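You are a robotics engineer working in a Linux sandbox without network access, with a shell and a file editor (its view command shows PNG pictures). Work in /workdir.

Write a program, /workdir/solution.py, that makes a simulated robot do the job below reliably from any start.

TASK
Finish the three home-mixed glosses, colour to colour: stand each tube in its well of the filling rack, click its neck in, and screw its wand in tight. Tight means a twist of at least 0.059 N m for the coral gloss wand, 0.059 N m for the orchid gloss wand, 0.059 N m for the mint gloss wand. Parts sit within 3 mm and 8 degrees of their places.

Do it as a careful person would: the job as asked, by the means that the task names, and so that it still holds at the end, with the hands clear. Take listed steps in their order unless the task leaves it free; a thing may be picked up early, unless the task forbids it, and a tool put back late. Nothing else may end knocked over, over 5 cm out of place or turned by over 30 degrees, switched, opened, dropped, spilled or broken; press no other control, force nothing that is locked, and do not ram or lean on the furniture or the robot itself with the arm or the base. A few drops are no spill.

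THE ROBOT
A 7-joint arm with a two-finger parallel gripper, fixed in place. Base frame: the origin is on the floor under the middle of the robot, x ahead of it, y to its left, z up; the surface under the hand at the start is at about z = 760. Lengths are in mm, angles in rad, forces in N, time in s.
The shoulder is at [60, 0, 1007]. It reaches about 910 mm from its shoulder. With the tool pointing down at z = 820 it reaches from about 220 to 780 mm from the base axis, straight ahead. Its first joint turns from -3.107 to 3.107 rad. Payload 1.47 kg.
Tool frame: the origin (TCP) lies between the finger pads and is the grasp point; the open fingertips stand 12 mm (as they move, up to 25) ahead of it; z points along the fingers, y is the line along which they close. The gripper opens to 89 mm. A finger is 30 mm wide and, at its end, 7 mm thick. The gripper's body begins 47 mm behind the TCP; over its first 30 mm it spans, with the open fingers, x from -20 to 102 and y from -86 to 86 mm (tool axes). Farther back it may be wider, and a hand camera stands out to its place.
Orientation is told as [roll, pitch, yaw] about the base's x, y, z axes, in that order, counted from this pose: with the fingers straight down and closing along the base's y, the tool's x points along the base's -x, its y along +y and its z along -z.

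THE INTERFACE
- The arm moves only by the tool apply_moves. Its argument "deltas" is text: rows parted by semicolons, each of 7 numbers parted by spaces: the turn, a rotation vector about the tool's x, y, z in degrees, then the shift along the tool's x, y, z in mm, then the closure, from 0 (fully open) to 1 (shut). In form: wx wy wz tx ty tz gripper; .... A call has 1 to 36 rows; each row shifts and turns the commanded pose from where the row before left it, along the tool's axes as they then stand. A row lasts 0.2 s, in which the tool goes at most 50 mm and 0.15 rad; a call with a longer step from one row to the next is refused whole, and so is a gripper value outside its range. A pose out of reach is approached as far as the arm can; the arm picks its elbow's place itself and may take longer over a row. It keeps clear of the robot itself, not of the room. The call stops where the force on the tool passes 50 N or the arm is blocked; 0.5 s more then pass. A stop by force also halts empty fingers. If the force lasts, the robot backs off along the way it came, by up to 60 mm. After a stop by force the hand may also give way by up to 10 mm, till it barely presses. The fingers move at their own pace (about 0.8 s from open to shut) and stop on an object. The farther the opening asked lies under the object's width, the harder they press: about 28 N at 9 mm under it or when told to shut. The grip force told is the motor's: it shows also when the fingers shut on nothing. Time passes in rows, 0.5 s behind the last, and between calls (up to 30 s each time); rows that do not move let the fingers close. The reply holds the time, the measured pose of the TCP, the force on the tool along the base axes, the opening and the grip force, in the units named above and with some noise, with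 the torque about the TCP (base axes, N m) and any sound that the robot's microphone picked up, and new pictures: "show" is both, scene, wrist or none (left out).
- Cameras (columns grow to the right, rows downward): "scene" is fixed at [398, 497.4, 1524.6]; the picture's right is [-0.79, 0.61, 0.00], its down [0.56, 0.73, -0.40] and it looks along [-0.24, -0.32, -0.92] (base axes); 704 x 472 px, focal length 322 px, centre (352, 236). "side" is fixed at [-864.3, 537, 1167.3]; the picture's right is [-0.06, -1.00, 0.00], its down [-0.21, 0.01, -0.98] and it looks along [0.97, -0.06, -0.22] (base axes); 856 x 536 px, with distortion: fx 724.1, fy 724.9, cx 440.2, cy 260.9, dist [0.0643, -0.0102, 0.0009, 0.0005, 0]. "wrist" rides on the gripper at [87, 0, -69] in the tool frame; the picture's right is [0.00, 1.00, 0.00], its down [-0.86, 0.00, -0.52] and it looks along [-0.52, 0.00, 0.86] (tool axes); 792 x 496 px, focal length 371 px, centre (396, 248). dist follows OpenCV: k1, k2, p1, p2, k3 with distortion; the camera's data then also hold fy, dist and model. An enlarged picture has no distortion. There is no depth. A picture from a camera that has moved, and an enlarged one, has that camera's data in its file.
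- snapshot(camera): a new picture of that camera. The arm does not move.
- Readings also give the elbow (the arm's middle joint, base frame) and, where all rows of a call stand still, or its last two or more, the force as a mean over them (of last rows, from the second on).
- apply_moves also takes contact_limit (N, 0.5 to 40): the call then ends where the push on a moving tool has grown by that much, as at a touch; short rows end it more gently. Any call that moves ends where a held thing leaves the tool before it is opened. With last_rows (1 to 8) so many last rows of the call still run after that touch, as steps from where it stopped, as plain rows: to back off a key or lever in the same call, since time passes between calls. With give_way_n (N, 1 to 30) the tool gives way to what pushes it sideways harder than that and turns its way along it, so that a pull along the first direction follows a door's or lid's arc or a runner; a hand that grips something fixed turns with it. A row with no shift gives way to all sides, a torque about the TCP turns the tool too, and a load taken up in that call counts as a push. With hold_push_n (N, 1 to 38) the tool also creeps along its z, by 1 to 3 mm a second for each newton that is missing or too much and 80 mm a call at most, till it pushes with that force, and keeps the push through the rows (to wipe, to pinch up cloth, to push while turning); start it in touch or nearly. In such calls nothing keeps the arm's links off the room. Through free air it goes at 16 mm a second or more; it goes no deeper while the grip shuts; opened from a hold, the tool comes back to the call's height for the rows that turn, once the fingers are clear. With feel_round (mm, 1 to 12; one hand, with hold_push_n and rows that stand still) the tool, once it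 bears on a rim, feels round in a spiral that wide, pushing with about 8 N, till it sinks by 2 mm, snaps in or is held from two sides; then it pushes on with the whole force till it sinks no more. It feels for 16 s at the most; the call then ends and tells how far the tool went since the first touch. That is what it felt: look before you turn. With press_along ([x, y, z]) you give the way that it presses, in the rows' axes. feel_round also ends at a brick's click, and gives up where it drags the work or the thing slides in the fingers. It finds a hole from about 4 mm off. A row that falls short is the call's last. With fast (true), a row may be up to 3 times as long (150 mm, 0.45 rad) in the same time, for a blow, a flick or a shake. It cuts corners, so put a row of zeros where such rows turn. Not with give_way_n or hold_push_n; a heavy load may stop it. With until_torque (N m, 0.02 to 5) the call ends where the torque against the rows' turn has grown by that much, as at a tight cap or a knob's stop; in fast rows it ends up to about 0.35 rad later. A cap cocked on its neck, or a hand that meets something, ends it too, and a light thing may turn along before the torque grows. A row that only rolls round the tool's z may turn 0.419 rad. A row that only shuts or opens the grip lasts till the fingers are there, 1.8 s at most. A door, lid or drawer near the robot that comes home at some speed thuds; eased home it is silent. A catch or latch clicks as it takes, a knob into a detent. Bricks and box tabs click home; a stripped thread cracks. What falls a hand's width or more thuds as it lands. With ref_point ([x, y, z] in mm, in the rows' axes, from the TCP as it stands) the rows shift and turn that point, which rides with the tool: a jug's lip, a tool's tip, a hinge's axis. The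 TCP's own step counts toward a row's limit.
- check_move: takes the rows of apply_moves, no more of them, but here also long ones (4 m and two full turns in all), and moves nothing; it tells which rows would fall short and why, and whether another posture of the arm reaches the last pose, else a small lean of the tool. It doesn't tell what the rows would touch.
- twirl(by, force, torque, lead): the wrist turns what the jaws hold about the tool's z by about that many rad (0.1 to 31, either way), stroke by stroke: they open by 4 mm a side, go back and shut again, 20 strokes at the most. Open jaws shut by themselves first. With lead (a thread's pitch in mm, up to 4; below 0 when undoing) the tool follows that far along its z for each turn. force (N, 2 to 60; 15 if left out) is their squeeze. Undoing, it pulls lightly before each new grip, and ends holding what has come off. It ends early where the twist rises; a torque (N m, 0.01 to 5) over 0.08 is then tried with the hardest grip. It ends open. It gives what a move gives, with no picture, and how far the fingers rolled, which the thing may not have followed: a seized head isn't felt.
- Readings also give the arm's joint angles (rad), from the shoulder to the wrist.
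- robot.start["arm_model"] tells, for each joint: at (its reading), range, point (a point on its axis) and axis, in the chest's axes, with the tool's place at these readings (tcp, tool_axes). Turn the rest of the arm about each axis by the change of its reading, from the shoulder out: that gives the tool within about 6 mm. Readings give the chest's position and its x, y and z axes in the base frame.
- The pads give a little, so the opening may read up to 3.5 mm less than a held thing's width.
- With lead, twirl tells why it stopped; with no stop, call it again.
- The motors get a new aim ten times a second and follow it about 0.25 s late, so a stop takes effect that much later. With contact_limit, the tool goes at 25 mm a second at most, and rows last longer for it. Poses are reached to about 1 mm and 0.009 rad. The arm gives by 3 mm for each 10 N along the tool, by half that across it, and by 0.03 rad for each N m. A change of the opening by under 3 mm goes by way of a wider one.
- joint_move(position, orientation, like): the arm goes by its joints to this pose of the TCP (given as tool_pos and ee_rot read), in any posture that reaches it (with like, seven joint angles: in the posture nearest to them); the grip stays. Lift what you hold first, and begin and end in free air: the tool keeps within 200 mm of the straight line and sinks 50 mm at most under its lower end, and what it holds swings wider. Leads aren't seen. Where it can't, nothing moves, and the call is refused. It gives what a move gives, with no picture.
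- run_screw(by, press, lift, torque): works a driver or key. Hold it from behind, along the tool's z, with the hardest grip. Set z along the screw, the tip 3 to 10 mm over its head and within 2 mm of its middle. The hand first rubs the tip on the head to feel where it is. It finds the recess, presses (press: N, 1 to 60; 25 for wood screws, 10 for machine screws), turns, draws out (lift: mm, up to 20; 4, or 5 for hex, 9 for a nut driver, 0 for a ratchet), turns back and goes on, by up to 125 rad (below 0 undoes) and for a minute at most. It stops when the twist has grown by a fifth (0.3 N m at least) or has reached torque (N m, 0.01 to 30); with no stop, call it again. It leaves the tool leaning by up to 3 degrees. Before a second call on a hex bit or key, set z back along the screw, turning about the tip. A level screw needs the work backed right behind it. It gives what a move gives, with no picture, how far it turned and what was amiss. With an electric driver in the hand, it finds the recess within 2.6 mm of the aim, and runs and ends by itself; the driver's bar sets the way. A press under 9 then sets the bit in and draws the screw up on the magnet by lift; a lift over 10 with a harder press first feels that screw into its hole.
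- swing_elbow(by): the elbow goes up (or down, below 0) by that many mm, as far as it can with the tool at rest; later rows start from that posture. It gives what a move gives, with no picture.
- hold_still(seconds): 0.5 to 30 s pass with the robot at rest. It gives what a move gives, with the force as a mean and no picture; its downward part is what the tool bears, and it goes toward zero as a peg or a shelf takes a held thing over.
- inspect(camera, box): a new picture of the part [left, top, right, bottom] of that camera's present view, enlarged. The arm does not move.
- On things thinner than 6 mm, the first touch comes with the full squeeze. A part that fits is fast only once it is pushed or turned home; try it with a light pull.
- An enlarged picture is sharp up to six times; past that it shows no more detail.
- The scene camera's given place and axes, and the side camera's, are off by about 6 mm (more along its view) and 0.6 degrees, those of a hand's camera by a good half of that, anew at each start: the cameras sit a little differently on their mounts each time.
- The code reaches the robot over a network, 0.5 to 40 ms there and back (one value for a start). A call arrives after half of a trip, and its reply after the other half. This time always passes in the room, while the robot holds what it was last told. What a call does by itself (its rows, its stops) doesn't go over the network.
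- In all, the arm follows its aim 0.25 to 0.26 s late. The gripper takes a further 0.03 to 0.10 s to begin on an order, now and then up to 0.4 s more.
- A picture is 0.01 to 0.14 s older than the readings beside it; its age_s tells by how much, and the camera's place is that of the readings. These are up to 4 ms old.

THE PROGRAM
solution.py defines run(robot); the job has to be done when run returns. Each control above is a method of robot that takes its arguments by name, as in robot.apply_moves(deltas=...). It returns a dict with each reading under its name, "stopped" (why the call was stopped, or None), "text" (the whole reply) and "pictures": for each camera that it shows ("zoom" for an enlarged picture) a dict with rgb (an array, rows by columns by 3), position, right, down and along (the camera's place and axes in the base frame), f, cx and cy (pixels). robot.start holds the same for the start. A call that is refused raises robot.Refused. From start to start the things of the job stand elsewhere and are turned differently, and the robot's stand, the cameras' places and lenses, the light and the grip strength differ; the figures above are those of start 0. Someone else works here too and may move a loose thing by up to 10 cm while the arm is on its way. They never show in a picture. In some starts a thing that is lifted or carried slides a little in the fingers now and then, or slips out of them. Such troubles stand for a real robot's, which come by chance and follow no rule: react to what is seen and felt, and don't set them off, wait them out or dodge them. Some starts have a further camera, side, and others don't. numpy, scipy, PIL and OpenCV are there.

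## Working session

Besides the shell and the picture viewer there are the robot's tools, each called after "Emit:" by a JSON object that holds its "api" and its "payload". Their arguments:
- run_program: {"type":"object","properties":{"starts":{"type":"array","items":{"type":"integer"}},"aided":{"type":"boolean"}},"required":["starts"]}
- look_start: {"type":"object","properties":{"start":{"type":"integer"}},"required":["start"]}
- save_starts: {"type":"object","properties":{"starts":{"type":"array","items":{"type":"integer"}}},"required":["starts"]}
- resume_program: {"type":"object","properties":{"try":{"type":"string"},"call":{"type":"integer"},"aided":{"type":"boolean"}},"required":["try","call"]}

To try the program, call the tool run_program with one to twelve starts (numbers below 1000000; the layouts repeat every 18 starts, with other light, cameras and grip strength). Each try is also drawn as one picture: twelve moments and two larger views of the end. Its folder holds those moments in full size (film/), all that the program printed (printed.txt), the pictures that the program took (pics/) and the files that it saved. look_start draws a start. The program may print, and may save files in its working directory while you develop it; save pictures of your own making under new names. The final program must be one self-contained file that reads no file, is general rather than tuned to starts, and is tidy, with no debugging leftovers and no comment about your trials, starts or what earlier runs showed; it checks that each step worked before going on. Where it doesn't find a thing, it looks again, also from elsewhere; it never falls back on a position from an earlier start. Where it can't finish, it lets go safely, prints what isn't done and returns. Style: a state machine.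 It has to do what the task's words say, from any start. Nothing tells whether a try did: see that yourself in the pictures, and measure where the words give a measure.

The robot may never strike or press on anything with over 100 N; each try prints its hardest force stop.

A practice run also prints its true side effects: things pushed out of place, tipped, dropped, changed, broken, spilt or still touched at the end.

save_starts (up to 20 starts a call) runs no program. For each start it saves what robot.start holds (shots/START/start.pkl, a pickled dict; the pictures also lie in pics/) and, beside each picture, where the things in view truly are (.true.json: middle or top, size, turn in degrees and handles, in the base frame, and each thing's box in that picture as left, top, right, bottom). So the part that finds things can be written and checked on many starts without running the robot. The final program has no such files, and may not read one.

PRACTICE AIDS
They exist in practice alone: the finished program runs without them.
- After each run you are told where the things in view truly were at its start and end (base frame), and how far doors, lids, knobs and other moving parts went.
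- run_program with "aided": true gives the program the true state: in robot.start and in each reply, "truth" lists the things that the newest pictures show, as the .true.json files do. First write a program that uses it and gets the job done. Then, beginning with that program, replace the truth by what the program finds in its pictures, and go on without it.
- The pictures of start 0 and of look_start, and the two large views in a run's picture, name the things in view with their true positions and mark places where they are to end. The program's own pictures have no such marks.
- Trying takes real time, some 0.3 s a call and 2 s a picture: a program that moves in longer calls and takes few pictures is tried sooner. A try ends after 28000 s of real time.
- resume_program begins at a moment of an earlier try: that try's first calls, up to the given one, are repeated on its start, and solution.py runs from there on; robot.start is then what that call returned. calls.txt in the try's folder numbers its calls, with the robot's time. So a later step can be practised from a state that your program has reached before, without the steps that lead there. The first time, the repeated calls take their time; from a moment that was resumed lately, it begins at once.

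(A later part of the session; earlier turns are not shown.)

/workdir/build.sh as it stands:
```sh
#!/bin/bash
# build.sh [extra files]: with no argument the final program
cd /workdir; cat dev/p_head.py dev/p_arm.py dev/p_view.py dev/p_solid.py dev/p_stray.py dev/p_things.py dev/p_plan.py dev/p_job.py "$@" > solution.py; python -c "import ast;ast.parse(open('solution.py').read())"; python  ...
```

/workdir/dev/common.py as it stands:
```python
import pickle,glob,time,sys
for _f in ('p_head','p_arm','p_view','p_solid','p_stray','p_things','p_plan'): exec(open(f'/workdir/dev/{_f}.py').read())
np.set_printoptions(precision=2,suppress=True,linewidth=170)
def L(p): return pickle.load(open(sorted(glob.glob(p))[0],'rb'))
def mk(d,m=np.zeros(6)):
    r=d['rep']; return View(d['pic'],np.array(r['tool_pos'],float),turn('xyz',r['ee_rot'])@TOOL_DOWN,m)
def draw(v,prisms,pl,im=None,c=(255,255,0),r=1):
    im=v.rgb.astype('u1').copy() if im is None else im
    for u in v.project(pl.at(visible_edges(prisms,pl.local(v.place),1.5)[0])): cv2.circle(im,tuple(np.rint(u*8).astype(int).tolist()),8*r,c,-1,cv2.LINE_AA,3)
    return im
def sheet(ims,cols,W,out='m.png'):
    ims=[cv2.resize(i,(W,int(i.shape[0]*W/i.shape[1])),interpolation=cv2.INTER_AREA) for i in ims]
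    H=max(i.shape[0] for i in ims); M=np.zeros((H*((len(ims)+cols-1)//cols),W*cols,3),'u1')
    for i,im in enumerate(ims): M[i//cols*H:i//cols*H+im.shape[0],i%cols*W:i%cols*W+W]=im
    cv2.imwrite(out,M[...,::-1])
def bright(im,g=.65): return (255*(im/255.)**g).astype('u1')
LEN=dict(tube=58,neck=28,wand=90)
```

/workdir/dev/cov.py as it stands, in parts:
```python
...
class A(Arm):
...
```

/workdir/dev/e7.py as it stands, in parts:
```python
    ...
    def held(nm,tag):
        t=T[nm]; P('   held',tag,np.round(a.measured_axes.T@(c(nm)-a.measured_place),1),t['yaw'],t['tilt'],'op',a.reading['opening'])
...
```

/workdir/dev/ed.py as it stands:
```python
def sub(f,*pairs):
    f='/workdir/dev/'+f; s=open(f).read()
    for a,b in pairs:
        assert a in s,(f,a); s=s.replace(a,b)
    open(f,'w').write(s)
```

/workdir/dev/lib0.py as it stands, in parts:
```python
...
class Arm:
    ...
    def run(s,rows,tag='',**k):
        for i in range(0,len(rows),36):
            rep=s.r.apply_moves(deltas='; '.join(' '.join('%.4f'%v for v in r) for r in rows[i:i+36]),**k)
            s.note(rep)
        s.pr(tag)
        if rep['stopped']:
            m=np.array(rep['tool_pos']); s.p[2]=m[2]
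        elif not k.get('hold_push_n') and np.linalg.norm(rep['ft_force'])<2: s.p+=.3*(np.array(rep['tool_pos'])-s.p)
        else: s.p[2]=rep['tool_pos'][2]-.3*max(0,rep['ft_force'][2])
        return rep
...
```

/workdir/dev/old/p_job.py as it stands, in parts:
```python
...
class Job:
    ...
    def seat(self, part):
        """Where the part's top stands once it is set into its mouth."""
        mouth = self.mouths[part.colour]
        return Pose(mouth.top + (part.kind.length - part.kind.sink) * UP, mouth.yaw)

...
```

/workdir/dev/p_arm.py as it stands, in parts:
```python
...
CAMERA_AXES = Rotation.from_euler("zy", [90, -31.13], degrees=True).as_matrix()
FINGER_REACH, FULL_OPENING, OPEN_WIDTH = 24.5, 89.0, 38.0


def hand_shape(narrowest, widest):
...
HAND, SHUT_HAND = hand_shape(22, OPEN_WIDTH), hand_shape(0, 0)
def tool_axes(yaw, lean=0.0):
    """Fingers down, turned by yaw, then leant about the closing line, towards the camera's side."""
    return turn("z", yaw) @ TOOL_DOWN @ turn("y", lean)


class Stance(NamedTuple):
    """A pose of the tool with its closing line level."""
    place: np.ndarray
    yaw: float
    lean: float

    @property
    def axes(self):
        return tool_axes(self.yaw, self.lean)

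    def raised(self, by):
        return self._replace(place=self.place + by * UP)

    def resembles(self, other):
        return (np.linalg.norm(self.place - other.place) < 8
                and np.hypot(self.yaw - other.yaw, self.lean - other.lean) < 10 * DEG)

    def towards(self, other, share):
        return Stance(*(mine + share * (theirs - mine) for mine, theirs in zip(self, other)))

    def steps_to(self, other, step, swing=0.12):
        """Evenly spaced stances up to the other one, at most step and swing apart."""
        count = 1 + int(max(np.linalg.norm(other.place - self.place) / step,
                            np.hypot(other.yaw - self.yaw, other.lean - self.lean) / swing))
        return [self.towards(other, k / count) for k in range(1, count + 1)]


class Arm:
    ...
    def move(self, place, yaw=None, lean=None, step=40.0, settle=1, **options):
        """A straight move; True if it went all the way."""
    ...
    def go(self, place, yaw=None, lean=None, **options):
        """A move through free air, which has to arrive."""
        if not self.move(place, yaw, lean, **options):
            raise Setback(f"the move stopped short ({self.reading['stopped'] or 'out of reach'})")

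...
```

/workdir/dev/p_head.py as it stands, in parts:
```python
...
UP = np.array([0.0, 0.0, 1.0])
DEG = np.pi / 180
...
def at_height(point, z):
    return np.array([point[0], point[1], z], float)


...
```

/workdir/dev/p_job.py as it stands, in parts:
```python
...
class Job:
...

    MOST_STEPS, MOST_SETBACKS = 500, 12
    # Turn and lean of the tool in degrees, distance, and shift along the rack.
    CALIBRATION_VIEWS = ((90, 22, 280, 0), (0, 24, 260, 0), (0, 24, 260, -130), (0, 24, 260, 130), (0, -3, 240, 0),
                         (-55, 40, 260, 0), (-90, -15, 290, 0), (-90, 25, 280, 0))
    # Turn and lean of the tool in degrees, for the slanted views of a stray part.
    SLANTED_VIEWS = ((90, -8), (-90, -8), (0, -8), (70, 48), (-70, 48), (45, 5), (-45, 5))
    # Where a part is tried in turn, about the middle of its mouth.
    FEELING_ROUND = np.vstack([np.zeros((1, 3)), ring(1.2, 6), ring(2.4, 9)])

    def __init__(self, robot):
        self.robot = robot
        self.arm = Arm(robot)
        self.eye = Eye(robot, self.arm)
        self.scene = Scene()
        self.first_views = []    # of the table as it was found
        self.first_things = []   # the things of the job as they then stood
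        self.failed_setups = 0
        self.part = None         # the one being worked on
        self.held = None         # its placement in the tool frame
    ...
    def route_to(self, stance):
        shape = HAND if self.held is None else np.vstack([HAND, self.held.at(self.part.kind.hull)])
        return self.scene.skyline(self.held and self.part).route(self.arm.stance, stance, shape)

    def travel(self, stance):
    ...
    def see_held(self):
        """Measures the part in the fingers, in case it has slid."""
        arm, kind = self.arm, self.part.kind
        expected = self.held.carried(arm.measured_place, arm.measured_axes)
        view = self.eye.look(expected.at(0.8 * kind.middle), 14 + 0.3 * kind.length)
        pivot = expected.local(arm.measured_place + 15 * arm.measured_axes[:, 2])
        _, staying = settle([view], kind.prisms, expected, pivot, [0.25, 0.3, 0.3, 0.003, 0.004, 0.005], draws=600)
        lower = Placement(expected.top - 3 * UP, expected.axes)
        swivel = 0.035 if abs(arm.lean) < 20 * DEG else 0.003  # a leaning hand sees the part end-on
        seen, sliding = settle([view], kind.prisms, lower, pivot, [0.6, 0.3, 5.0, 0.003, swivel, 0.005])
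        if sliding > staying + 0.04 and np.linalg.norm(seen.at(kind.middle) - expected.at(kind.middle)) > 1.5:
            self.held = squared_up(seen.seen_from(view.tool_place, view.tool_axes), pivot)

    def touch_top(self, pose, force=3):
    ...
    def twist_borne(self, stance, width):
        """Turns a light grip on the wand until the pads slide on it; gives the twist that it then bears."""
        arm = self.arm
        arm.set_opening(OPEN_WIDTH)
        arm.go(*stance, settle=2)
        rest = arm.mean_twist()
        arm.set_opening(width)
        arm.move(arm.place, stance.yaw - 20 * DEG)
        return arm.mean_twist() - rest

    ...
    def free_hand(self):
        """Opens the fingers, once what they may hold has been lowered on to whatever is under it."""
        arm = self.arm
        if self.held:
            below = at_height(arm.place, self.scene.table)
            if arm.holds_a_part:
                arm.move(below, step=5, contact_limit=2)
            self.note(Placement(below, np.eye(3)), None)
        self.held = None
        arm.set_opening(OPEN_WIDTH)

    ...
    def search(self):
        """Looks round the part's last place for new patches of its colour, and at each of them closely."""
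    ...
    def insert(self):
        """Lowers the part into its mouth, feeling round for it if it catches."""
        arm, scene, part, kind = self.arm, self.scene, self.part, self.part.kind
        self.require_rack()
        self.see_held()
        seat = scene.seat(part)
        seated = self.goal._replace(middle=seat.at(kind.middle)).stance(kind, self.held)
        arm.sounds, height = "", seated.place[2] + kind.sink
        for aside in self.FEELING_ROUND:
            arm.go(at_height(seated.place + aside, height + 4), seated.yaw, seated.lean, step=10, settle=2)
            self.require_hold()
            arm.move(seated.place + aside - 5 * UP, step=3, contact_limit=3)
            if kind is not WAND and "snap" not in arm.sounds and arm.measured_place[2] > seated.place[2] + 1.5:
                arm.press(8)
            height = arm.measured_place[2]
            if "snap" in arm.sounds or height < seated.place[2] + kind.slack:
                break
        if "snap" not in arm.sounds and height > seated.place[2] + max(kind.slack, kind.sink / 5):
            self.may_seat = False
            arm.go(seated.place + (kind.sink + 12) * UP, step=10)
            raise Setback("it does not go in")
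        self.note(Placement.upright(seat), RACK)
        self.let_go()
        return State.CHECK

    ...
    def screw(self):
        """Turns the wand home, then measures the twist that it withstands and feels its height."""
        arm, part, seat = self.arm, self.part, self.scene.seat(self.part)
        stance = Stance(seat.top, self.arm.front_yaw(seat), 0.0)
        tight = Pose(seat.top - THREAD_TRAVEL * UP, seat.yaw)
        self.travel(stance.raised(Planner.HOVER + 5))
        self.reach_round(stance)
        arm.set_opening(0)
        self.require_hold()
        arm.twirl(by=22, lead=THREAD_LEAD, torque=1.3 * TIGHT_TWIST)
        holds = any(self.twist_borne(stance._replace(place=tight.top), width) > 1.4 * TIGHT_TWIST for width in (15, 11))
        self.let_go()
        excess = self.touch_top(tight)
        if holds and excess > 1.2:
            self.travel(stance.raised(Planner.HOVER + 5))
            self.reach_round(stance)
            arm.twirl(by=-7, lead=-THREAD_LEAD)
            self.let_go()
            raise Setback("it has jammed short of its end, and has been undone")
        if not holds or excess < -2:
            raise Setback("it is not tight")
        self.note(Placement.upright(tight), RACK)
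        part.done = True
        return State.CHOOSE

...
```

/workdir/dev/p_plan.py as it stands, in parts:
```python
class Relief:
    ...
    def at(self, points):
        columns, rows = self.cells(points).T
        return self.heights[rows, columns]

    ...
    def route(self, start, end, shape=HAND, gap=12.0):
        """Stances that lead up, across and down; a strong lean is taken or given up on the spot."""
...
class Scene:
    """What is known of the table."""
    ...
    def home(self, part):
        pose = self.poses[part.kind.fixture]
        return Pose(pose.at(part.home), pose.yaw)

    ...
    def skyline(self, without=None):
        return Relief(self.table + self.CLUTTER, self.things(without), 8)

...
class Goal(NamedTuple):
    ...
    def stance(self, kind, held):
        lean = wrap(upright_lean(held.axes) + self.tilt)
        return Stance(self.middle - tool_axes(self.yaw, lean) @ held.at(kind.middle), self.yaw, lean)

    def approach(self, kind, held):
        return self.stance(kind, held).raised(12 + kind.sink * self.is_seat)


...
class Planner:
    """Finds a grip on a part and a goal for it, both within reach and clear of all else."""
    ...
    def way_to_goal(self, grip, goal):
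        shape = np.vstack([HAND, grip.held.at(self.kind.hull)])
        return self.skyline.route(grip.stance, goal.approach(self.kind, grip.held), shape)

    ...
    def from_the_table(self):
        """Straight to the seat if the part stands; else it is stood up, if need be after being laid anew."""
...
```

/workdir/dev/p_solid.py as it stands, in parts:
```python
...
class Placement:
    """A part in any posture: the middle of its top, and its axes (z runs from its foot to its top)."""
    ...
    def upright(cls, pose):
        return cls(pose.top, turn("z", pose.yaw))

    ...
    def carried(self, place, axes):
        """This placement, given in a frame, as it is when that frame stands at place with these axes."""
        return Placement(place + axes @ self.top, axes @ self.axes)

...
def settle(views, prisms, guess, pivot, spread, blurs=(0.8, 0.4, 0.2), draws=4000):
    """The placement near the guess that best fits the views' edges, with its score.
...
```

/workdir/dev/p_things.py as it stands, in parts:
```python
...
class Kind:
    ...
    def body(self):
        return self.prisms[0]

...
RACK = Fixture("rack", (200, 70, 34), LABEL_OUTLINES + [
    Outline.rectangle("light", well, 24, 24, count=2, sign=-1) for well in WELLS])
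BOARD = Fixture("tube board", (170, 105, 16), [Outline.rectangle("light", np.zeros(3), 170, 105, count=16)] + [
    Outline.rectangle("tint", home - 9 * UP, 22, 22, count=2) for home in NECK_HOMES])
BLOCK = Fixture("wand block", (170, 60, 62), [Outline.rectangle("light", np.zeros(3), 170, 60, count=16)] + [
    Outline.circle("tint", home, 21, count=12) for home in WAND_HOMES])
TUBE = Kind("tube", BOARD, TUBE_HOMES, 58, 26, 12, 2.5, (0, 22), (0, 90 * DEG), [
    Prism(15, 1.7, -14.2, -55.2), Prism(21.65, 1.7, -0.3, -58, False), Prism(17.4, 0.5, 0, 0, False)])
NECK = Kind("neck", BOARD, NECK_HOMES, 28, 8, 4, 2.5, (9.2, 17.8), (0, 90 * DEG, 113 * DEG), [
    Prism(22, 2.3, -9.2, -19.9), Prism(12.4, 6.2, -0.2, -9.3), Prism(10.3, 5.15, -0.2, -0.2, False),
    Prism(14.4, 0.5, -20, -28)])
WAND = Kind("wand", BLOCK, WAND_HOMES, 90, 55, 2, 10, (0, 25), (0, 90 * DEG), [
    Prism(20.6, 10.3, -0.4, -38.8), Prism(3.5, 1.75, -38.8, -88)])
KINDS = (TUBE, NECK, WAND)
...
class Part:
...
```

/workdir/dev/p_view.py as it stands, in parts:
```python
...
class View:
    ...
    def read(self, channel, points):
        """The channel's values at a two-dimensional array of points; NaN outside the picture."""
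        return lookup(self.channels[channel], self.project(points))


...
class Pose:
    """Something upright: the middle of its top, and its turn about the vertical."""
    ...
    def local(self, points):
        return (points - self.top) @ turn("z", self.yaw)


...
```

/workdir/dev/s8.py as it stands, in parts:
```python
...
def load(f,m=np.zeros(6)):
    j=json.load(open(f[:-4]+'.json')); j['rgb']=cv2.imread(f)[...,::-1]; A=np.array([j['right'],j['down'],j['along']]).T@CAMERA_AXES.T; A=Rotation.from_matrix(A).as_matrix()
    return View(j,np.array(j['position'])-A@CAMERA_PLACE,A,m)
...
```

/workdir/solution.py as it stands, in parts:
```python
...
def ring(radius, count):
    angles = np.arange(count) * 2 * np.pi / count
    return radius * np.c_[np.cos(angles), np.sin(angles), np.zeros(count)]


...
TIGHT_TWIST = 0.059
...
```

View /workdir/m.png

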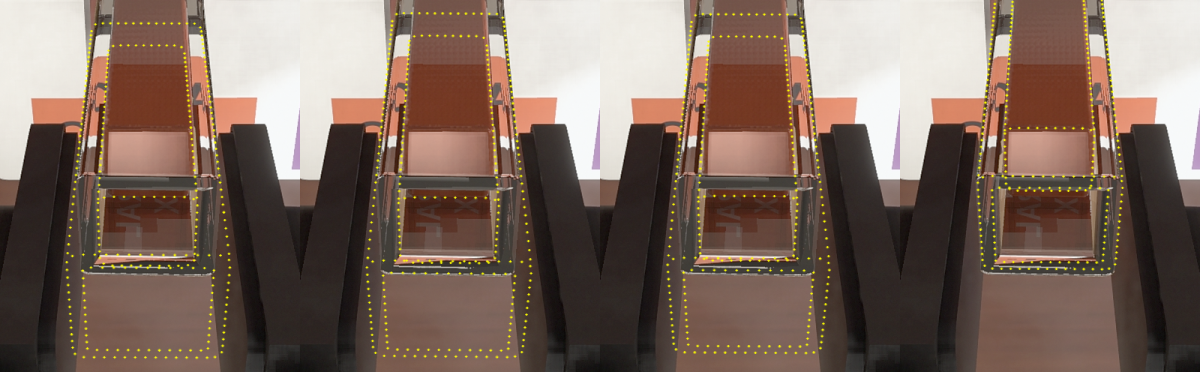

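```bash
cd /workdir; python - <<'E'
exec(open('/workdir/dev/ed.py').read())
sub('p_arm.py',('''FINGER_REACH, FULL_OPENING, OPEN_WIDTH = 24.5, 89.0, 38.0
''','''FINGER_REACH, FULL_OPENING, OPEN_WIDTH = 24.5, 89.0, 38.0
CARRYING_GAP = 32.0  # kept under a held part, which may slide down as far as the fingertips
'''),
('''    @property
    def holds_a_part(self):
        return self.closure == 1.0 and 18 < self.reading["opening"] < 25
''','''    @property
    def holds_anything(self):
        return self.closure == 1.0 and self.reading["opening"] > 1.5

    @property
    def holds_a_part(self):
        """Whether the fingers grip a part by its body."""
        return self.holds_anything and 18 < self.reading["opening"] < 25
'''))
sub('p_plan.py',('''.raised(12 + kind.sink * self.is_seat)''','''.raised(CARRYING_GAP + kind.sink * self.is_seat)'''),
('''goal.approach(self.kind, grip.held), shape)''','''goal.approach(self.kind, grip.held), shape, CARRYING_GAP)'''))
sub('p_job.py',('''        shape = HAND if self.held is None else np.vstack([HAND, self.held.at(self.part.kind.hull)])
        return self.scene.skyline(self.held and self.part).route(self.arm.stance, stance, shape)
''','''        if self.held is None:
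            return self.scene.skyline().route(self.arm.stance, stance)
        shape = np.vstack([HAND, self.held.at(self.part.kind.hull)])
        return self.scene.skyline(self.part).route(self.arm.stance, stance, shape, CARRYING_GAP)
'''),
('''        lower = Placement(expected.top - 3 * UP, expected.axes)
        swivel = 0.035 if abs(arm.lean) < 20 * DEG else 0.003  # a leaning hand sees the part end-on
        seen, sliding = settle([view], kind.prisms, lower, pivot, [0.6, 0.3, 5.0, 0.003, swivel, 0.005])
''','''        swivel = 0.035 if abs(arm.lean) < 20 * DEG else 0.003  # a leaning hand sees the part end-on
        fits = [settle([view], kind.prisms, Placement(expected.top - slide * UP, expected.axes), pivot + slide / 2 * UP,
                       [0.6, 0.3, 2.5, 0.003, swivel, 0.005], draws=1500) for slide in range(2, 23, 5)]
        seen, sliding = max(fits, key=lambda found: found[1])
'''),
('''            if arm.holds_a_part:
                arm.move(below''','''            if arm.holds_anything:
                arm.move(below'''),
('''        arm.sounds, height = "", seated.place[2] + kind.sink
''','''        arm.sounds, height = "", arm.place[2] - 4
'''),
('''            arm.go(seated.place + (kind.sink + 12) * UP, step=10)
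''','''            arm.go(seated.place + (kind.sink + CARRYING_GAP) * UP, step=10)
'''))
E
cat > dev/s9.py <<'E'
exec(open('/workdir/dev/common.py').read())
import multiprocessing as mp
KK=dict(tube=TUBE,neck=NECK,wand=WAND)
def one(f):
    d=pickle.load(open(f,'rb'))
    if d['pic']['f']<500 or not d.get('held') or 'mount' not in d: return
    _,_,k,c=f[:-4].split('/')[-1].split('_'); kind=KK[k]; t=[x for x in d.get('truth') or [] if x['name']==f'{c} gloss {k}']
    if not t: return
    v=mk(d,d['mount']); exp=Placement(*d['held']).carried(v.tool_place,v.tool_axes); piv=exp.local(v.tool_place+15*v.tool_axes[:,2]); true=np.array(t[0]['centre'])
    _,st=settle([v],kind.prisms,exp,piv,[0.25,0.3,0.3,.003,.004,.005],draws=600); sw=.035 if v.tool_axes[2,2]<-.94 else .003
    fits=[settle([v],kind.prisms,Placement(exp.top-s*UP,exp.axes),piv+s/2*UP,[.6,.3,2.5,.003,sw,.005],draws=1500) for s in range(2,23,5)]
    seen,sl=max(fits,key=lambda x:x[1]); take=sl>st+.04 and np.linalg.norm(seen.at(kind.middle)-exp.at(kind.middle))>1.5; use=seen if take else exp
    far=max([s for p,s in fits if np.linalg.norm(p.at(kind.middle)-true)>4]+[0])
    return f[5:-4],round(st,2),round(sl,2),round(far,2),take,(true-exp.at(kind.middle)).round(1),(use.at(kind.middle)-true).round(1)
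if __name__=='__main__':
    cv2.setNumThreads(1); t=time.time(); F=sorted(glob.glob('runs/02[345]*/*_insert_*.pkl')+glob.glob('runs/01[789]*/*_insert_*.pkl'))
    with mp.Pool(2) as p: R=[r for r in p.map(one,F,2) if r]
    for r in R:
        if r[4] or np.linalg.norm(r[6])>2: print(*r)
    print(len(R),time.time()-t,'least margins',np.sort([max(r[1],r[2])-r[3] for r in R])[:8])
E
./build.sh; OMP_NUM_THREADS=1 OPENBLAS_NUM_THREADS=1 timeout 570 python dev/s9.py
```

```text
1584 solution.py
018_start1/083_insert_tube_orchid 0.49 0.56 0.39 True [ 0.6  0.2 -2.8] [-0.5  0.4  0.1]
018_start1/508_insert_wand_orchid 0.07 0.11 0.11 True [ 0.1 -0.4 -0.5] [ -2.3  -1.5 -10.2]
018_start1/513_insert_wand_orchid 0.38 0.44 0.42 True [-0.5  0.8 -0.5] [-0.2 -0.3 -3.2]
018_start16/466_insert_wand_coral 0.32 0.4 0.39 True [ 0.3  0.2 -0.7] [-1.   0.5 -3.5]
018_start16/547_insert_wand_coral 0.35 0.4 0.18 True [ 0.3 -0.2 -1. ] [-1.1  1.3 -2.8]
018_start16/738_insert_wand_orchid 0.28 0.34 0.34 True [ 0.  -0.4 -0.3] [-0.2  1.1 -2.9]
018_start6/119_insert_tube_mint 0.45 0.59 0.4 True [ 0.6  0.6 -2.8] [-0.1  0.1 -0.1]
018_start6/148_insert_neck_coral 0.33 0.56 0.27 True [-0.2 -0.1  2.9] [-0.1  0.   0.1]
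018_start6/206_insert_neck_mint 0.46 0.51 0.25 True [-0.3 -0.2 -0.3] [-1.  -1.1 -0.8]
018_start6/305_insert_wand_coral 0.29 0.41 0.41 True [0.3 0.2 0.1] [ 1.2 -0.8 -4.1]
018_start6/474_insert_wand_coral 0.37 0.41 0.11 True [-0.1 -0.1 -0.3] [ 0.2  0.2 -1.3]
018_start6/651_insert_wand_orchid 0.15 0.22 0.22 True [-0.6 -0.1 -0.3] [-0.8 -1.4 -6.2]
018_start6/656_insert_wand_orchid 0.32 0.38 0.37 True [ 0.2 -0.5 -0.1] [-0.4  0.8 -3.7]
019_start16/183_insert_neck_coral 0.44 0.51 0.21 True [-0.4  0.  -0.3] [-0.7 -0.8 -0.7]
019_start2/267_insert_neck_orchid 0.44 0.5 0.21 True [0.2 0.5 0. ] [-1.1 -1.4 -1. ]
019_start2/530_insert_wand_coral 0.38 0.46 0.44 True [ 0.   0.3 -0.6] [ 0.5 -0.4 -2.3]
019_start2/703_insert_wand_orchid 0.13 0.19 0.19 True [-0.2 -0.7 -1.2] [-0.7 -0.7 -4.3]
019_start2/708_insert_wand_orchid 0.3 0.41 0.4 True [-0.1  1.  -1.5] [-0.2  0.2 -3.6]
023_start183/184_insert_tube_orchid 0.35 0.55 0.41 True [ 0.2 -0.1 -2.1] [ 0.1  0.6 -1.4]
023_start183/303_insert_tube_mint 0.35 0.55 0.38 True [ -0.4  -0.3 -12. ] [ 0.4  0.3 -1.7]
023_start187/067_insert_tube_coral 0.56 0.59 0.45 False [ 0.3  0.5 -2.2] [-0.3 -0.5  2.2]
023_start187/393_insert_wand_coral 0.11 0.18 0.18 True [ 0.4  0.7 -1.6] [-2.  -2.6 -7.8]
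023_start187/398_insert_wand_coral 0.29 0.37 0.37 True [ 1.3  0.3 -1.2] [ 0.1  0.1 -4.9]
023_start187/525_insert_wand_mint 0.48 0.53 0.4 True [ 0.3  0.1 -2.8] [-1.  -0.8 -0.8]
023_start189/197_insert_neck_orchid 0.34 0.53 0.17 True [-0.7 -0.3  2.2] [-0.  -0.6 -0.7]
023_start190/279_insert_neck_coral 0.47 0.53 0.26 True [ 0.1 -0.3 -0.2] [-0.8 -0.7 -1.2]
156 111.82567286491394 least margins [0. 0. 0. 0. 0. 0. 0. 0.]
```

```bash
cd /workdir; python - <<'E'
exec(open('/workdir/dev/ed.py').read())
sub('p_job.py',('''        arm.sounds, height = "", arm.place[2] - 4
''','''        arm.go(at_height(seated.place, arm.place[2]), seated.yaw, seated.lean, step=10)
        arm.move(seated.place + (kind.sink + 4) * UP, step=4, contact_limit=3)
        arm.sounds, height = "", arm.place[2] - 4
'''))
E
cat > /tmp/c3.py <<'E'
import sys; sys.argv=['x']
exec(open('/workdir/dev/cov.py').read().split("if __name__")[0])
Pz=lambda x,y,z,a:Pose(np.array([x,y,z],float),a*DEG)
for lay in [{RACK:Pz(498,357,794,-45),BOARD:Pz(285,505,776,-45),BLOCK:Pz(719,140,822,-62)},{RACK:Pz(498,357,794,-45),BOARD:Pz(285,505,776,-45),BLOCK:Pz(725,170,822,-20)},{RACK:Pz(498,428,794,-45),BOARD:Pz(337,566,776,-48),BLOCK:Pz(720,235,822,-20)},{RACK:Pz(463,463,794,-45),BOARD:Pz(250,690,776,-70),BLOCK:Pz(690,270,822,-20)}]:
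  for gap in (12.,32.):
    CARRYING_GAP=gap
    sc=Scene(); sc.poses=lay; sc.slots=dict(coral=0,orchid=1,mint=2); order={TUBE:(1,2,0),NECK:(2,0,1),WAND:(0,2,1)}; out=[]
    for K,c in itertools.product(KINDS,sc.slots):
        p=Part(K,c,K.homes[order[K][sc.slots[c]]],None,K.fixture); p.placement=Placement.upright(sc.home(p)); sc.parts.append(p)
    for p in sc.parts:
        t=time.time(); r=Planner(A(),sc,p).from_the_table(); out.append(r and f'{r[0].stance.lean/DEG:.0f}{"" if r[1].is_seat else "!"}({time.time()-t:.0f}s)'); p.placement=Placement.upright(sc.seat(p)); p.done=True; p.holder=RACK
    print(gap,*out)
E
python /tmp/c3.py; ./build.sh dev/hook.py; awk 'length>120{print FILENAME": "FNR": "length}' dev/p_*.py
```

```text
12.0 0(1s) 0(1s) 0(1s) 0(0s) 0(0s) 0(0s) 0(1s) 6(1s) 0(1s)
32.0 0(1s) 0(1s) 0(1s) 0(0s) 0(0s) 0(0s) 0(1s) 6(1s) 6(1s)
12.0 0(1s) 0(0s) 0(1s) 0(0s) 0(0s) 0(0s) 0(1s) 30(1s) 6(1s)
32.0 0(0s) 0(1s) 0(1s) 0(0s) 0(0s) 0(0s) 0(1s) 18(1s) 6(1s)
12.0 0(1s) 0(1s) 0(1s) 0(0s) 0(0s) 0(0s) 0(1s) 42(1s) 12(1s)
32.0 0(0s) 0(0s) 0(0s) 0(0s) 0(0s) 0(0s) 0(1s) 24(2s) 12(1s)
12.0 18(1s) 0(1s) 24(1s) 0(0s) 18(1s) 6(0s) 0(1s) 18(1s) 6(1s)
32.0 18(1s) 6(1s) 30(1s) 0(0s) 18(1s) 6(0s) 0(1s) 24(1s) 6(1s)
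1650 solution.py
```

Emit:
{"api": "run_program", "payload": {"starts": [192,187,183,2], "aided": true}}

```text
start 192: the program ran to its end; ended at 685 s after 456 calls; force stops 0; side effects: none; picture: runs/027_start192/film.png
truly, at the start (base frame, mm): coral gloss tube middle [313.0, 536.0, 795.0], turned -49.0 degrees; orchid gloss tube middle [350.0, 494.0, 795.0], turned -49.0 degrees; mint gloss tube middle [276.0, 578.0, 795.0], turned -49.0 degrees; coral gloss neck middle [307.0, 457.0, 782.0], turned -49.0 degrees; coral gloss wand middle [637.0, 262.0, 815.0], turned -49.0 degrees; orchid gloss neck middle [234.0, 541.0, 782.0], turned -49.0 degrees; orchid gloss wand middle [709.0, 175.0, 815.0], turned -49.0 degrees; mint gloss neck middle [271.0, 499.0, 782.0], turned -49.0 degrees; mint gloss wand middle [673.0, 219.0, 815.0], turned -49.0 degrees; filling rack middle [463.0, 393.0, 777.0], turned -45.0 degrees; wand block middle [673.0, 218.0, 791.0], turned -50.0 degrees; nude lip gloss middle [668.0, 364.0, 767.0], turned -129.0 degrees; nude lip gloss wand middle [682.0, 352.0, 767.0], turned -129.0 degrees; tube board middle [292.0, 518.0, 768.0], turned -49.0 degrees; clear lip gloss middle [711.0, 427.0, 767.0], turned -139.0 degrees; slim cherry lipstick middle [647.0, 513.0, 766.0], turned 23.0 degrees
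truly, at the end (base frame, mm): coral gloss tube middle [426.0, 443.0, 797.0], turned -48.0 degrees; orchid gloss tube middle [469.0, 399.0, 797.0], turned -48.0 degrees; mint gloss tube middle [513.0, 355.0, 797.0], turned -48.0 degrees; coral gloss neck middle [426.0, 443.0, 832.0], turned -48.0 degrees; coral gloss wand middle [426.0, 443.0, 831.0], turned -47.0 degrees; orchid gloss neck middle [469.0, 399.0, 832.0], turned -49.0 degrees; orchid gloss wand middle [469.0, 399.0, 831.0], turned -48.0 degrees; mint gloss neck middle [513.0, 355.0, 832.0], turned -49.0 degrees; mint gloss wand middle [513.0, 355.0, 831.0], turned -48.0 degrees; filling rack middle [463.0, 393.0, 777.0], turned -45.0 degrees; nude lip gloss middle [668.0, 364.0, 767.0], turned -129.0 degrees; wand block middle [673.0, 218.0, 791.0], turned -50.0 degrees; nude lip gloss wand middle [682.0, 352.0, 767.0], turned -129.0 degrees; slim cherry lipstick middle [647.0, 513.0, 766.0], turned 23.0 degrees; clear lip gloss middle [711.0, 427.0, 767.0], turned -139.0 degrees; coral lip gloss wand middle [730.0, 428.0, 767.0], turned 41.0 degrees
All three glosses are finished.

start 187: the program ran to its end; ended at 714 s after 473 calls; force stops 0; side effects: none; picture: runs/027_start187/film.png
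truly, at the start (base frame, mm): coral gloss tube middle [213.0, 561.0, 795.0], turned -32.0 degrees; orchid gloss tube middle [261.0, 531.0, 795.0], turned -32.0 degrees; mint gloss tube middle [166.0, 590.0, 795.0], turned -32.0 degrees; coral gloss neck middle [231.0, 484.0, 782.0], turned -32.0 degrees; coral gloss wand middle [536.0, 236.0, 815.0], turned -42.0 degrees; orchid gloss neck middle [136.0, 543.0, 782.0], turned -32.0 degrees; orchid gloss wand middle [618.0, 159.0, 815.0], turned -42.0 degrees; mint gloss neck middle [184.0, 513.0, 782.0], turned -32.0 degrees; mint gloss wand middle [577.0, 197.0, 815.0], turned -42.0 degrees; tube board middle [199.0, 537.0, 768.0], turned -32.0 degrees
truly, at the end (base frame, mm): coral gloss tube middle [355.0, 443.0, 797.0], turned -48.0 degrees; orchid gloss tube middle [399.0, 399.0, 797.0], turned -47.0 degrees; mint gloss tube middle [443.0, 355.0, 797.0], turned -48.0 degrees; coral gloss neck middle [355.0, 443.0, 832.0], turned -48.0 degrees; coral gloss wand middle [355.0, 443.0, 831.0], turned -37.0 degrees; orchid gloss neck middle [399.0, 399.0, 832.0], turned -49.0 degrees; orchid gloss wand middle [399.0, 399.0, 831.0], turned -49.0 degrees; mint gloss neck middle [443.0, 355.0, 832.0], turned -49.0 degrees; mint gloss wand middle [443.0, 355.0, 831.0], turned -49.0 degrees; filling rack middle [393.0, 392.0, 777.0], turned -45.0 degrees; nude lip gloss middle [597.0, 363.0, 767.0], turned -129.0 degrees; wand block middle [577.0, 199.0, 791.0], turned -43.0 degrees; nude lip gloss wand middle [612.0, 351.0, 767.0], turned -129.0 degrees; slim cherry lipstick middle [577.0, 512.0, 766.0], turned 23.0 degrees; clear lip gloss middle [641.0, 426.0, 767.0], turned -139.0 degrees; coral lip gloss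 wand middle [659.0, 428.0, 767.0], turned 41.0 degrees
carry, the mint neck: the move stopped short (stopped in row 3: the held thing left the tool; the commanded pose is now the measured one)
All three glosses are finished.

start 183: the program ran to its end; ended at 672 s after 435 calls; force stops 0; side effects: none; picture: runs/027_start183/film.png
truly, at the start (base frame, mm): coral gloss tube middle [294.0, 567.0, 795.0], turned -28.0 degrees; orchid gloss tube middle [343.0, 541.0, 795.0], turned -28.0 degrees; mint gloss tube middle [244.0, 593.0, 795.0], turned -28.0 degrees; coral gloss neck middle [317.0, 491.0, 782.0], turned -28.0 degrees; coral gloss wand middle [558.0, 248.0, 815.0], turned -38.0 degrees; orchid gloss neck middle [218.0, 543.0, 782.0], turned -28.0 degrees; orchid gloss wand middle [646.0, 177.0, 815.0], turned -38.0 degrees; mint gloss neck middle [268.0, 517.0, 782.0], turned -28.0 degrees; mint gloss wand middle [602.0, 212.0, 815.0], turned -38.0 degrees; tube board middle [281.0, 542.0, 768.0], turned -28.0 degrees; filling rack middle [463.0, 393.0, 777.0], turned -45.0 degrees; peach mini lip gloss middle [479.0, 639.0, 767.0], turned 6.0 degrees; pink mini lip gloss middle [493.0, 640.0, 766.0], turned 6.0 degrees; peach mini lip gloss wand middle [477.0, 655.0, 767.0], turned 6.0 degrees; dusty rose lip gloss middle [506.0, 652.0, 767.0], turned 5.0 degrees; pink mini lip gloss wand middle [492.0, 652.0, 766.0], turned 6.0 degrees
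truly, at the end (base frame, mm): coral gloss tube middle [426.0, 443.0, 797.0], turned -48.0 degrees; orchid gloss tube middle [469.0, 399.0, 797.0], turned -48.0 degrees; mint gloss tube middle [513.0, 355.0, 797.0], turned -48.0 degrees; coral gloss neck middle [426.0, 443.0, 832.0], turned -48.0 degrees; coral gloss wand middle [426.0, 443.0, 831.0], turned -47.0 degrees; orchid gloss neck middle [469.0, 399.0, 832.0], turned -49.0 degrees; orchid gloss wand middle [469.0, 399.0, 831.0], turned -49.0 degrees; mint gloss neck middle [513.0, 355.0, 832.0], turned -50.0 degrees; mint gloss wand middle [513.0, 355.0, 831.0], turned -49.0 degrees; filling rack middle [463.0, 393.0, 777.0], turned -45.0 degrees; wand block middle [602.0, 212.0, 791.0], turned -39.0 degrees; nude lip gloss middle [668.0, 364.0, 767.0], turned -129.0 degrees; nude lip gloss wand middle [682.0, 352.0, 767.0], turned -129.0 degrees; slim cherry lipstick middle [647.0, 513.0, 766.0], turned 23.0 degrees; clear lip gloss middle [711.0, 427.0, 767.0], turned -139.0 degrees; coral lip gloss wand middle [730.0, 428.0, 767.0], turned 41.0 degrees
All three glosses are finished.

start 2: the program ran to its end; ended at 722 s after 488 calls; force stops 0; side effects: none; picture: runs/027_start2/film.png
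truly, at the start (base frame, mm): coral gloss tube middle [305.0, 525.0, 795.0], turned -45.0 degrees; orchid gloss tube middle [344.0, 485.0, 795.0], turned -45.0 degrees; mint gloss tube middle [265.0, 565.0, 795.0], turned -45.0 degrees; coral gloss neck middle [305.0, 446.0, 782.0], turned -45.0 degrees; coral gloss wand middle [678.0, 223.0, 815.0], turned -69.0 degrees; orchid gloss neck middle [226.0, 525.0, 782.0], turned -45.0 degrees; orchid gloss wand middle [716.0, 117.0, 815.0], turned -69.0 degrees; mint gloss neck middle [265.0, 485.0, 782.0], turned -45.0 degrees; mint gloss wand middle [697.0, 170.0, 815.0], turned -69.0 degrees; wand block middle [697.0, 170.0, 791.0], turned -71.0 degrees
truly, at the end (base frame, mm): coral gloss tube middle [461.0, 407.0, 797.0], turned -48.0 degrees; orchid gloss tube middle [505.0, 364.0, 797.0], turned -48.0 degrees; mint gloss tube middle [549.0, 320.0, 797.0], turned -48.0 degrees; coral gloss neck middle [461.0, 407.0, 832.0], turned -47.0 degrees; coral gloss wand middle [461.0, 407.0, 831.0], turned -45.0 degrees; orchid gloss neck middle [505.0, 364.0, 832.0], turned -49.0 degrees; orchid gloss wand middle [505.0, 364.0, 831.0], turned -48.0 degrees; mint gloss neck middle [549.0, 320.0, 832.0], turned -51.0 degrees; mint gloss wand middle [549.0, 320.0, 831.0], turned -64.0 degrees; filling rack middle [498.0, 357.0, 777.0], turned -45.0 degrees; nude lip gloss middle [703.0, 328.0, 767.0], turned -129.0 degrees; wand block middle [697.0, 170.0, 791.0], turned -71.0 degrees; nude lip gloss wand middle [718.0, 316.0, 767.0], turned -129.0 degrees; slim cherry lipstick middle [683.0, 477.0, 766.0], turned 23.0 degrees; clear lip gloss middle [747.0, 391.0, 767.0], turned -139.0 degrees; coral lip gloss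 wand middle [765.0, 393.0, 767.0], turned 41.0 degrees
All three glosses are finished.
```

```bash
cd /workdir; python - <<'E'
import re,glob
for f in sorted(glob.glob('runs/027_*/log.txt')):
    s=open(f).read(); print(f[5:-8],'MOVED' in s and re.findall(r'MOVED.*',s))
    o=[]
    for m in re.finditer(r'^insert_(\w+) t.*\n((?:  .*\n)*)',s,re.M):
        b=m[2]; z=re.search(r'see_held.*Pl\(\[(.*?)\]',b); o.append(f"{m[1][:6]} z{z and z[1].split()[2]} n{b.count('contact_limit')-1}{' RACKLOOK' if 'find_fixture' in b else ''}")
    print('  ','; '.join(o)); print('  ',re.findall(r'twist_borne (\S+)',s))
E
```

```text
027_start183 False
   tube_c z1.6 n1; tube_o z3.7 n1; tube_m z2.5 n1; neck_c z6.7 n1; neck_o z7.3 n1; neck_m z6.3 n1; wand_c z-0.7 n1; wand_o z2.1 n1; wand_m z0.1 n1
   ['0.235', '0.246', '0.223']
027_start187 False
   tube_c z2.6 n1; tube_o z0.6 n1; tube_m z0.7 n1; neck_c z7.1 n1; neck_o z6.6 n1; neck_m z5. n1; wand_c z0.1 n8; wand_o z0.3 n1; wand_m z-0.4 n1
   ['0.105', '0.145', '0.169']
027_start192 False
   tube_c z2.1 n1; tube_o z2.8 n1; tube_m z2.3 n1; neck_c z6.9 n1; neck_o z7.1 n1; neck_m z5.4 n1; wand_c z0.5 n1; wand_o z-0.3 n1; wand_m z0.7 n1
   ['0.088', '0.084', '0.050', '0.167']
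027_start2 False
   tube_c z2.5 n1; tube_o z2.9 n1; tube_m z3.3 n1; neck_c z6.8 n1; neck_o z7.4 n1; neck_m z7.3 n1; wand_c z-1.4 n1; wand_o z-0.5 n2; wand_m z0.2 n5
   ['0.083', '0.160', '0.124', '0.081', '0.175']
```

```bash
cd /workdir; python - <<'E'
import re,glob
for f in sorted(glob.glob('runs/02[35]_*/log.txt')+glob.glob('runs/016_*/log.txt')):
    s=open(f).read(); print(f[5:-8],''.join(str(m[2].count('contact_limit')) for m in re.finditer(r'^insert_(\w+) t.*\n((?:  .*\n)*)',s,re.M)),end=' | ')
E
echo; sed -n '/^locate_wand_coral\|^locate_wand_c/,/^check_wand/p' runs/027_start187/log.txt | grep -v "scan\|fit" | sed "s/apply_moves //; s/'contact_limit'/cl/" | cut -c1-140 | head -20;  sed -n '/^locate_wand_mint/,/^screw_wand/p' runs/027_start2/log.txt | grep -v "scan\|fit" | sed "s/apply_moves //; s/'contact_limit'/cl/" | cut -c1-140 | head -20
```

```text
016_start11 111111111 | 016_start13 111111111 | 016_start15 111111212 | 016_start7 111111522 | 023_start183 111111211 | 023_start186 111111111 | 023_start187 1111113113 | 023_start188 111111122 | 023_start189 111111121 | 023_start190 111111726 | 025_start188 1111111321 | 025_start3 111111111 | 
locate_wand_coral t 310.3 # 269
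    see_upright Pose([536.15 235.56 860.59],141.1) true [536.0, 236.0, 815.0] top 860.0 yaw -42.0 tilt 0 
plan_wand_coral t 314.0 # 274
    grip ([536.1545 235.5583 860.0896], -2.249, 0.000) goal ([355.5009 443.0071 836.5896], -2.101, 0.000, True) lean 0
grasp_wand_coral t 314.0 # 275
  #279 {cl: 4} t 319.9 [535.6, 235.1, 860.3] F [-0.4, 0.5, 0.0] op 38.4   
carry_wand_coral t 321.8 # 281
insert_wand_coral t 327.2 # 283
    see_held None true [356.0, 444.0, 924.0] top 969.0 yaw -34.0 tilt 0 Pl([0.8 0.  0.1],ax[ 0.  0. -1.])
  #289 {cl: 3} t 333.6 [355.6, 443.5, 941.2] F [-0.4, -0.3, -0.7] op 20.7   
  #291 {cl: 3} t 339.5 [354.0, 443.0, 885.1] F [0.2, -0.1, 0.7] op 20.7  stopped in row 21: TOUCH 
  #293 {cl: 3} t 341.8 [355.9, 442.9, 885.3] F [0.1, -0.5, 1.4] op 20.7  stopped in row 4: TOUCH 
  #295 {cl: 3} t 344.2 [355.4, 444.0, 885.3] F [-0.2, -1.4, 0.4] op 20.7  stopped in row 3: TOUCH 
  #297 {cl: 3} t 346.5 [354.3, 443.1, 885.2] F [0.1, 0.5, 1.1] op 20.7  stopped in row 4: TOUCH 
  #299 {cl: 3} t 348.9 [354.0, 442.2, 885.3] F [0.6, 0.7, 0.1] op 20.7  stopped in row 4: TOUCH 
  #301 {cl: 3} t 351.3 [354.5, 440.7, 885.2] F [-1.0, -0.9, 0.1] op 20.7  stopped in row 4: TOUCH 
  #303 {cl: 3} t 353.9 [355.4, 441.2, 885.1] F [-0.2, 0.0, 0.6] op 20.7  stopped in row 5: TOUCH 
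  #305 {cl: 3} t 356.4 [356.3, 442.0, 881.4] F [-1.6, 0.3, 0.4] op 20.7  stopped in row 5: TOUCH 
check_wand_coral t 358.7 # 307
locate_wand_mint t 567.3 # 396
    see_upright Pose([696.93 169.56 860.17],109.4) true [697.0, 170.0, 815.0] top 860.0 yaw -69.0 tilt 0 
plan_wand_mint t 570.6 # 400
    grip ([696.9315 169.5598 859.673 ], -2.803, 0.000) goal ([549.4233 319.7913 836.173 ], -2.654, 0.000, True) lean 0
grasp_wand_mint t 570.6 # 401
  #405 {cl: 4} t 576.4 [696.2, 168.4, 860.2] F [-0.6, 0.3, 0.5] op 37.8   
carry_wand_mint t 578.2 # 407
insert_wand_mint t 583.2 # 409
    see_held None true [549.0, 320.0, 923.0] top 968.0 yaw -61.0 tilt 1 Pl([ 1.1 -0.   0.2],ax[ 0.  0. -1.])
  #415 {cl: 3} t 589.4 [548.2, 319.3, 941.1] F [-0.2, -0.3, -0.3] op 20.9   
  #417 {cl: 3} t 595.4 [549.1, 320.4, 884.7] F [0.0, -0.1, 0.6] op 20.9  stopped in row 22: TOUCH 
  #419 {cl: 3} t 597.8 [549.5, 319.9, 884.7] F [0.0, -0.7, 0.8] op 20.9  stopped in row 4: TOUCH 
  #421 {cl: 3} t 600.1 [549.1, 320.4, 884.5] F [-0.5, -0.6, 0.2] op 20.9  stopped in row 4: TOUCH 
  #423 {cl: 3} t 602.5 [548.0, 320.3, 884.7] F [0.2, -0.1, -0.1] op 20.9  stopped in row 4: TOUCH 
  #425 {cl: 3} t 605.0 [547.9, 319.1, 881.4] F [-0.2, -0.7, -0.1] op 20.9  stopped in row 5: TOUCH 
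check_wand_mint t 607.1 # 427
    see_upright Pose([548.64 319.63 881.17],-47.1) true [548.0, 320.0, 836.0] top 881.0 yaw -61.0 tilt 0 
screw_wand_mint t 610.5 # 432
```

```bash
cd /workdir; python - <<'E'
exec(open('/workdir/dev/ed.py').read())
sub('p_job.py',('''        holds = any(self.twist_borne(stance._replace(place=tight.top), width) > 1.4 * TIGHT_TWIST for width in (15, 11))
''','''        twists = (self.twist_borne(stance._replace(place=tight.top), width) for width in self.TESTING_GRIPS)
        holds = any(twist > self.TWIST_MARGIN * TIGHT_TWIST for twist in twists)
'''),
('''    FEELING_ROUND = np.vstack([np.zeros((1, 3)), ring(1.2, 6), ring(2.4, 9)])
''','''    FEELING_ROUND = np.vstack([np.zeros((1, 3)), ring(1.2, 6), ring(2.4, 9)])
    # Ever narrower openings with which a wand's hold is tested, and the allowance for the sensor's noise.
    TESTING_GRIPS, TWIST_MARGIN = (15, 12, 0), 1.8
'''),
('''"""Turns a light grip on the wand until''','''"""Turns a grip on the wand until'''))
E
./build.sh; cp solution.py bak/sol_028.py; grep -c "Spy\|tweak\|pickle\|truth" solution.py; awk 'length>120{print FNR": "length}' solution.py; grep -n "open(\|print(" solution.py; sed -n '/def drag/,/def grasp/p;/def insert/,/def check/p' solution.py
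```

```text
1589 solution.py
0
1150:                print(f"{state.name.lower()}, {self.part or 'setting up'}: {setback}")
1584:        print("Not done: " + ", ".join(left) if left else "All three glosses are finished.")
    def drag(self):
        """Draws a part that lies too near something to be gripped into the open, under the shut fingertips."""
        arm, part = self.arm, self.part
        stroke = Planner(arm, self.scene, part).stroke()
        if stroke is None:
            raise Impasse("the hand finds no way to move it")
        start, end = stroke
        arm.set_opening(0)
        self.travel(start.raised(12))
        arm.move(start.place - 4 * UP, step=2, contact_limit=2)
        arm.wipe(end.place - start.place, 3)
        arm.go(arm.place + max(20, 12 - self.scene.skyline().clearance(arm.stance)) * UP, step=4, settle=0)
        arm.set_opening(OPEN_WIDTH)
        return self.look_again(part.placement.at(part.kind.body.middle) + (end.place - start.place) / 2)

    def grasp(self):
    def insert(self):
        """Lowers the part into its mouth, feeling round for it if it catches."""
        arm, scene, part, kind = self.arm, self.scene, self.part, self.part.kind
        self.require_rack()
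        self.see_held()
        seat = scene.seat(part)
        seated = self.goal._replace(middle=seat.at(kind.middle)).stance(kind, self.held)
        arm.go(at_height(seated.place, arm.place[2]), seated.yaw, seated.lean, step=10)
        arm.move(seated.place + (kind.sink + 4) * UP, step=4, contact_limit=3)
        arm.sounds, height = "", arm.place[2] - 4
        for aside in self.FEELING_ROUND:
            arm.go(at_height(seated.place + aside, height + 4), seated.yaw, seated.lean, step=10, settle=2)
            self.require_hold()
            arm.move(seated.place + aside - 5 * UP, step=3, contact_limit=3)
            if kind is not WAND and "snap" not in arm.sounds and arm.measured_place[2] > seated.place[2] + 1.5:
                arm.press(8)
            height = arm.measured_place[2]
            if "snap" in arm.sounds or height < seated.place[2] + kind.slack:
                break
        if "snap" not in arm.sounds and height > seated.place[2] + max(kind.slack, kind.sink / 5):
            self.may_seat = False
            arm.go(seated.place + (kind.sink + CARRYING_GAP) * UP, step=10)
            raise Setback("it does not go in")
        self.note(Placement.upright(seat), RACK)
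        self.let_go()
        return State.CHECK

    def check(self):
```

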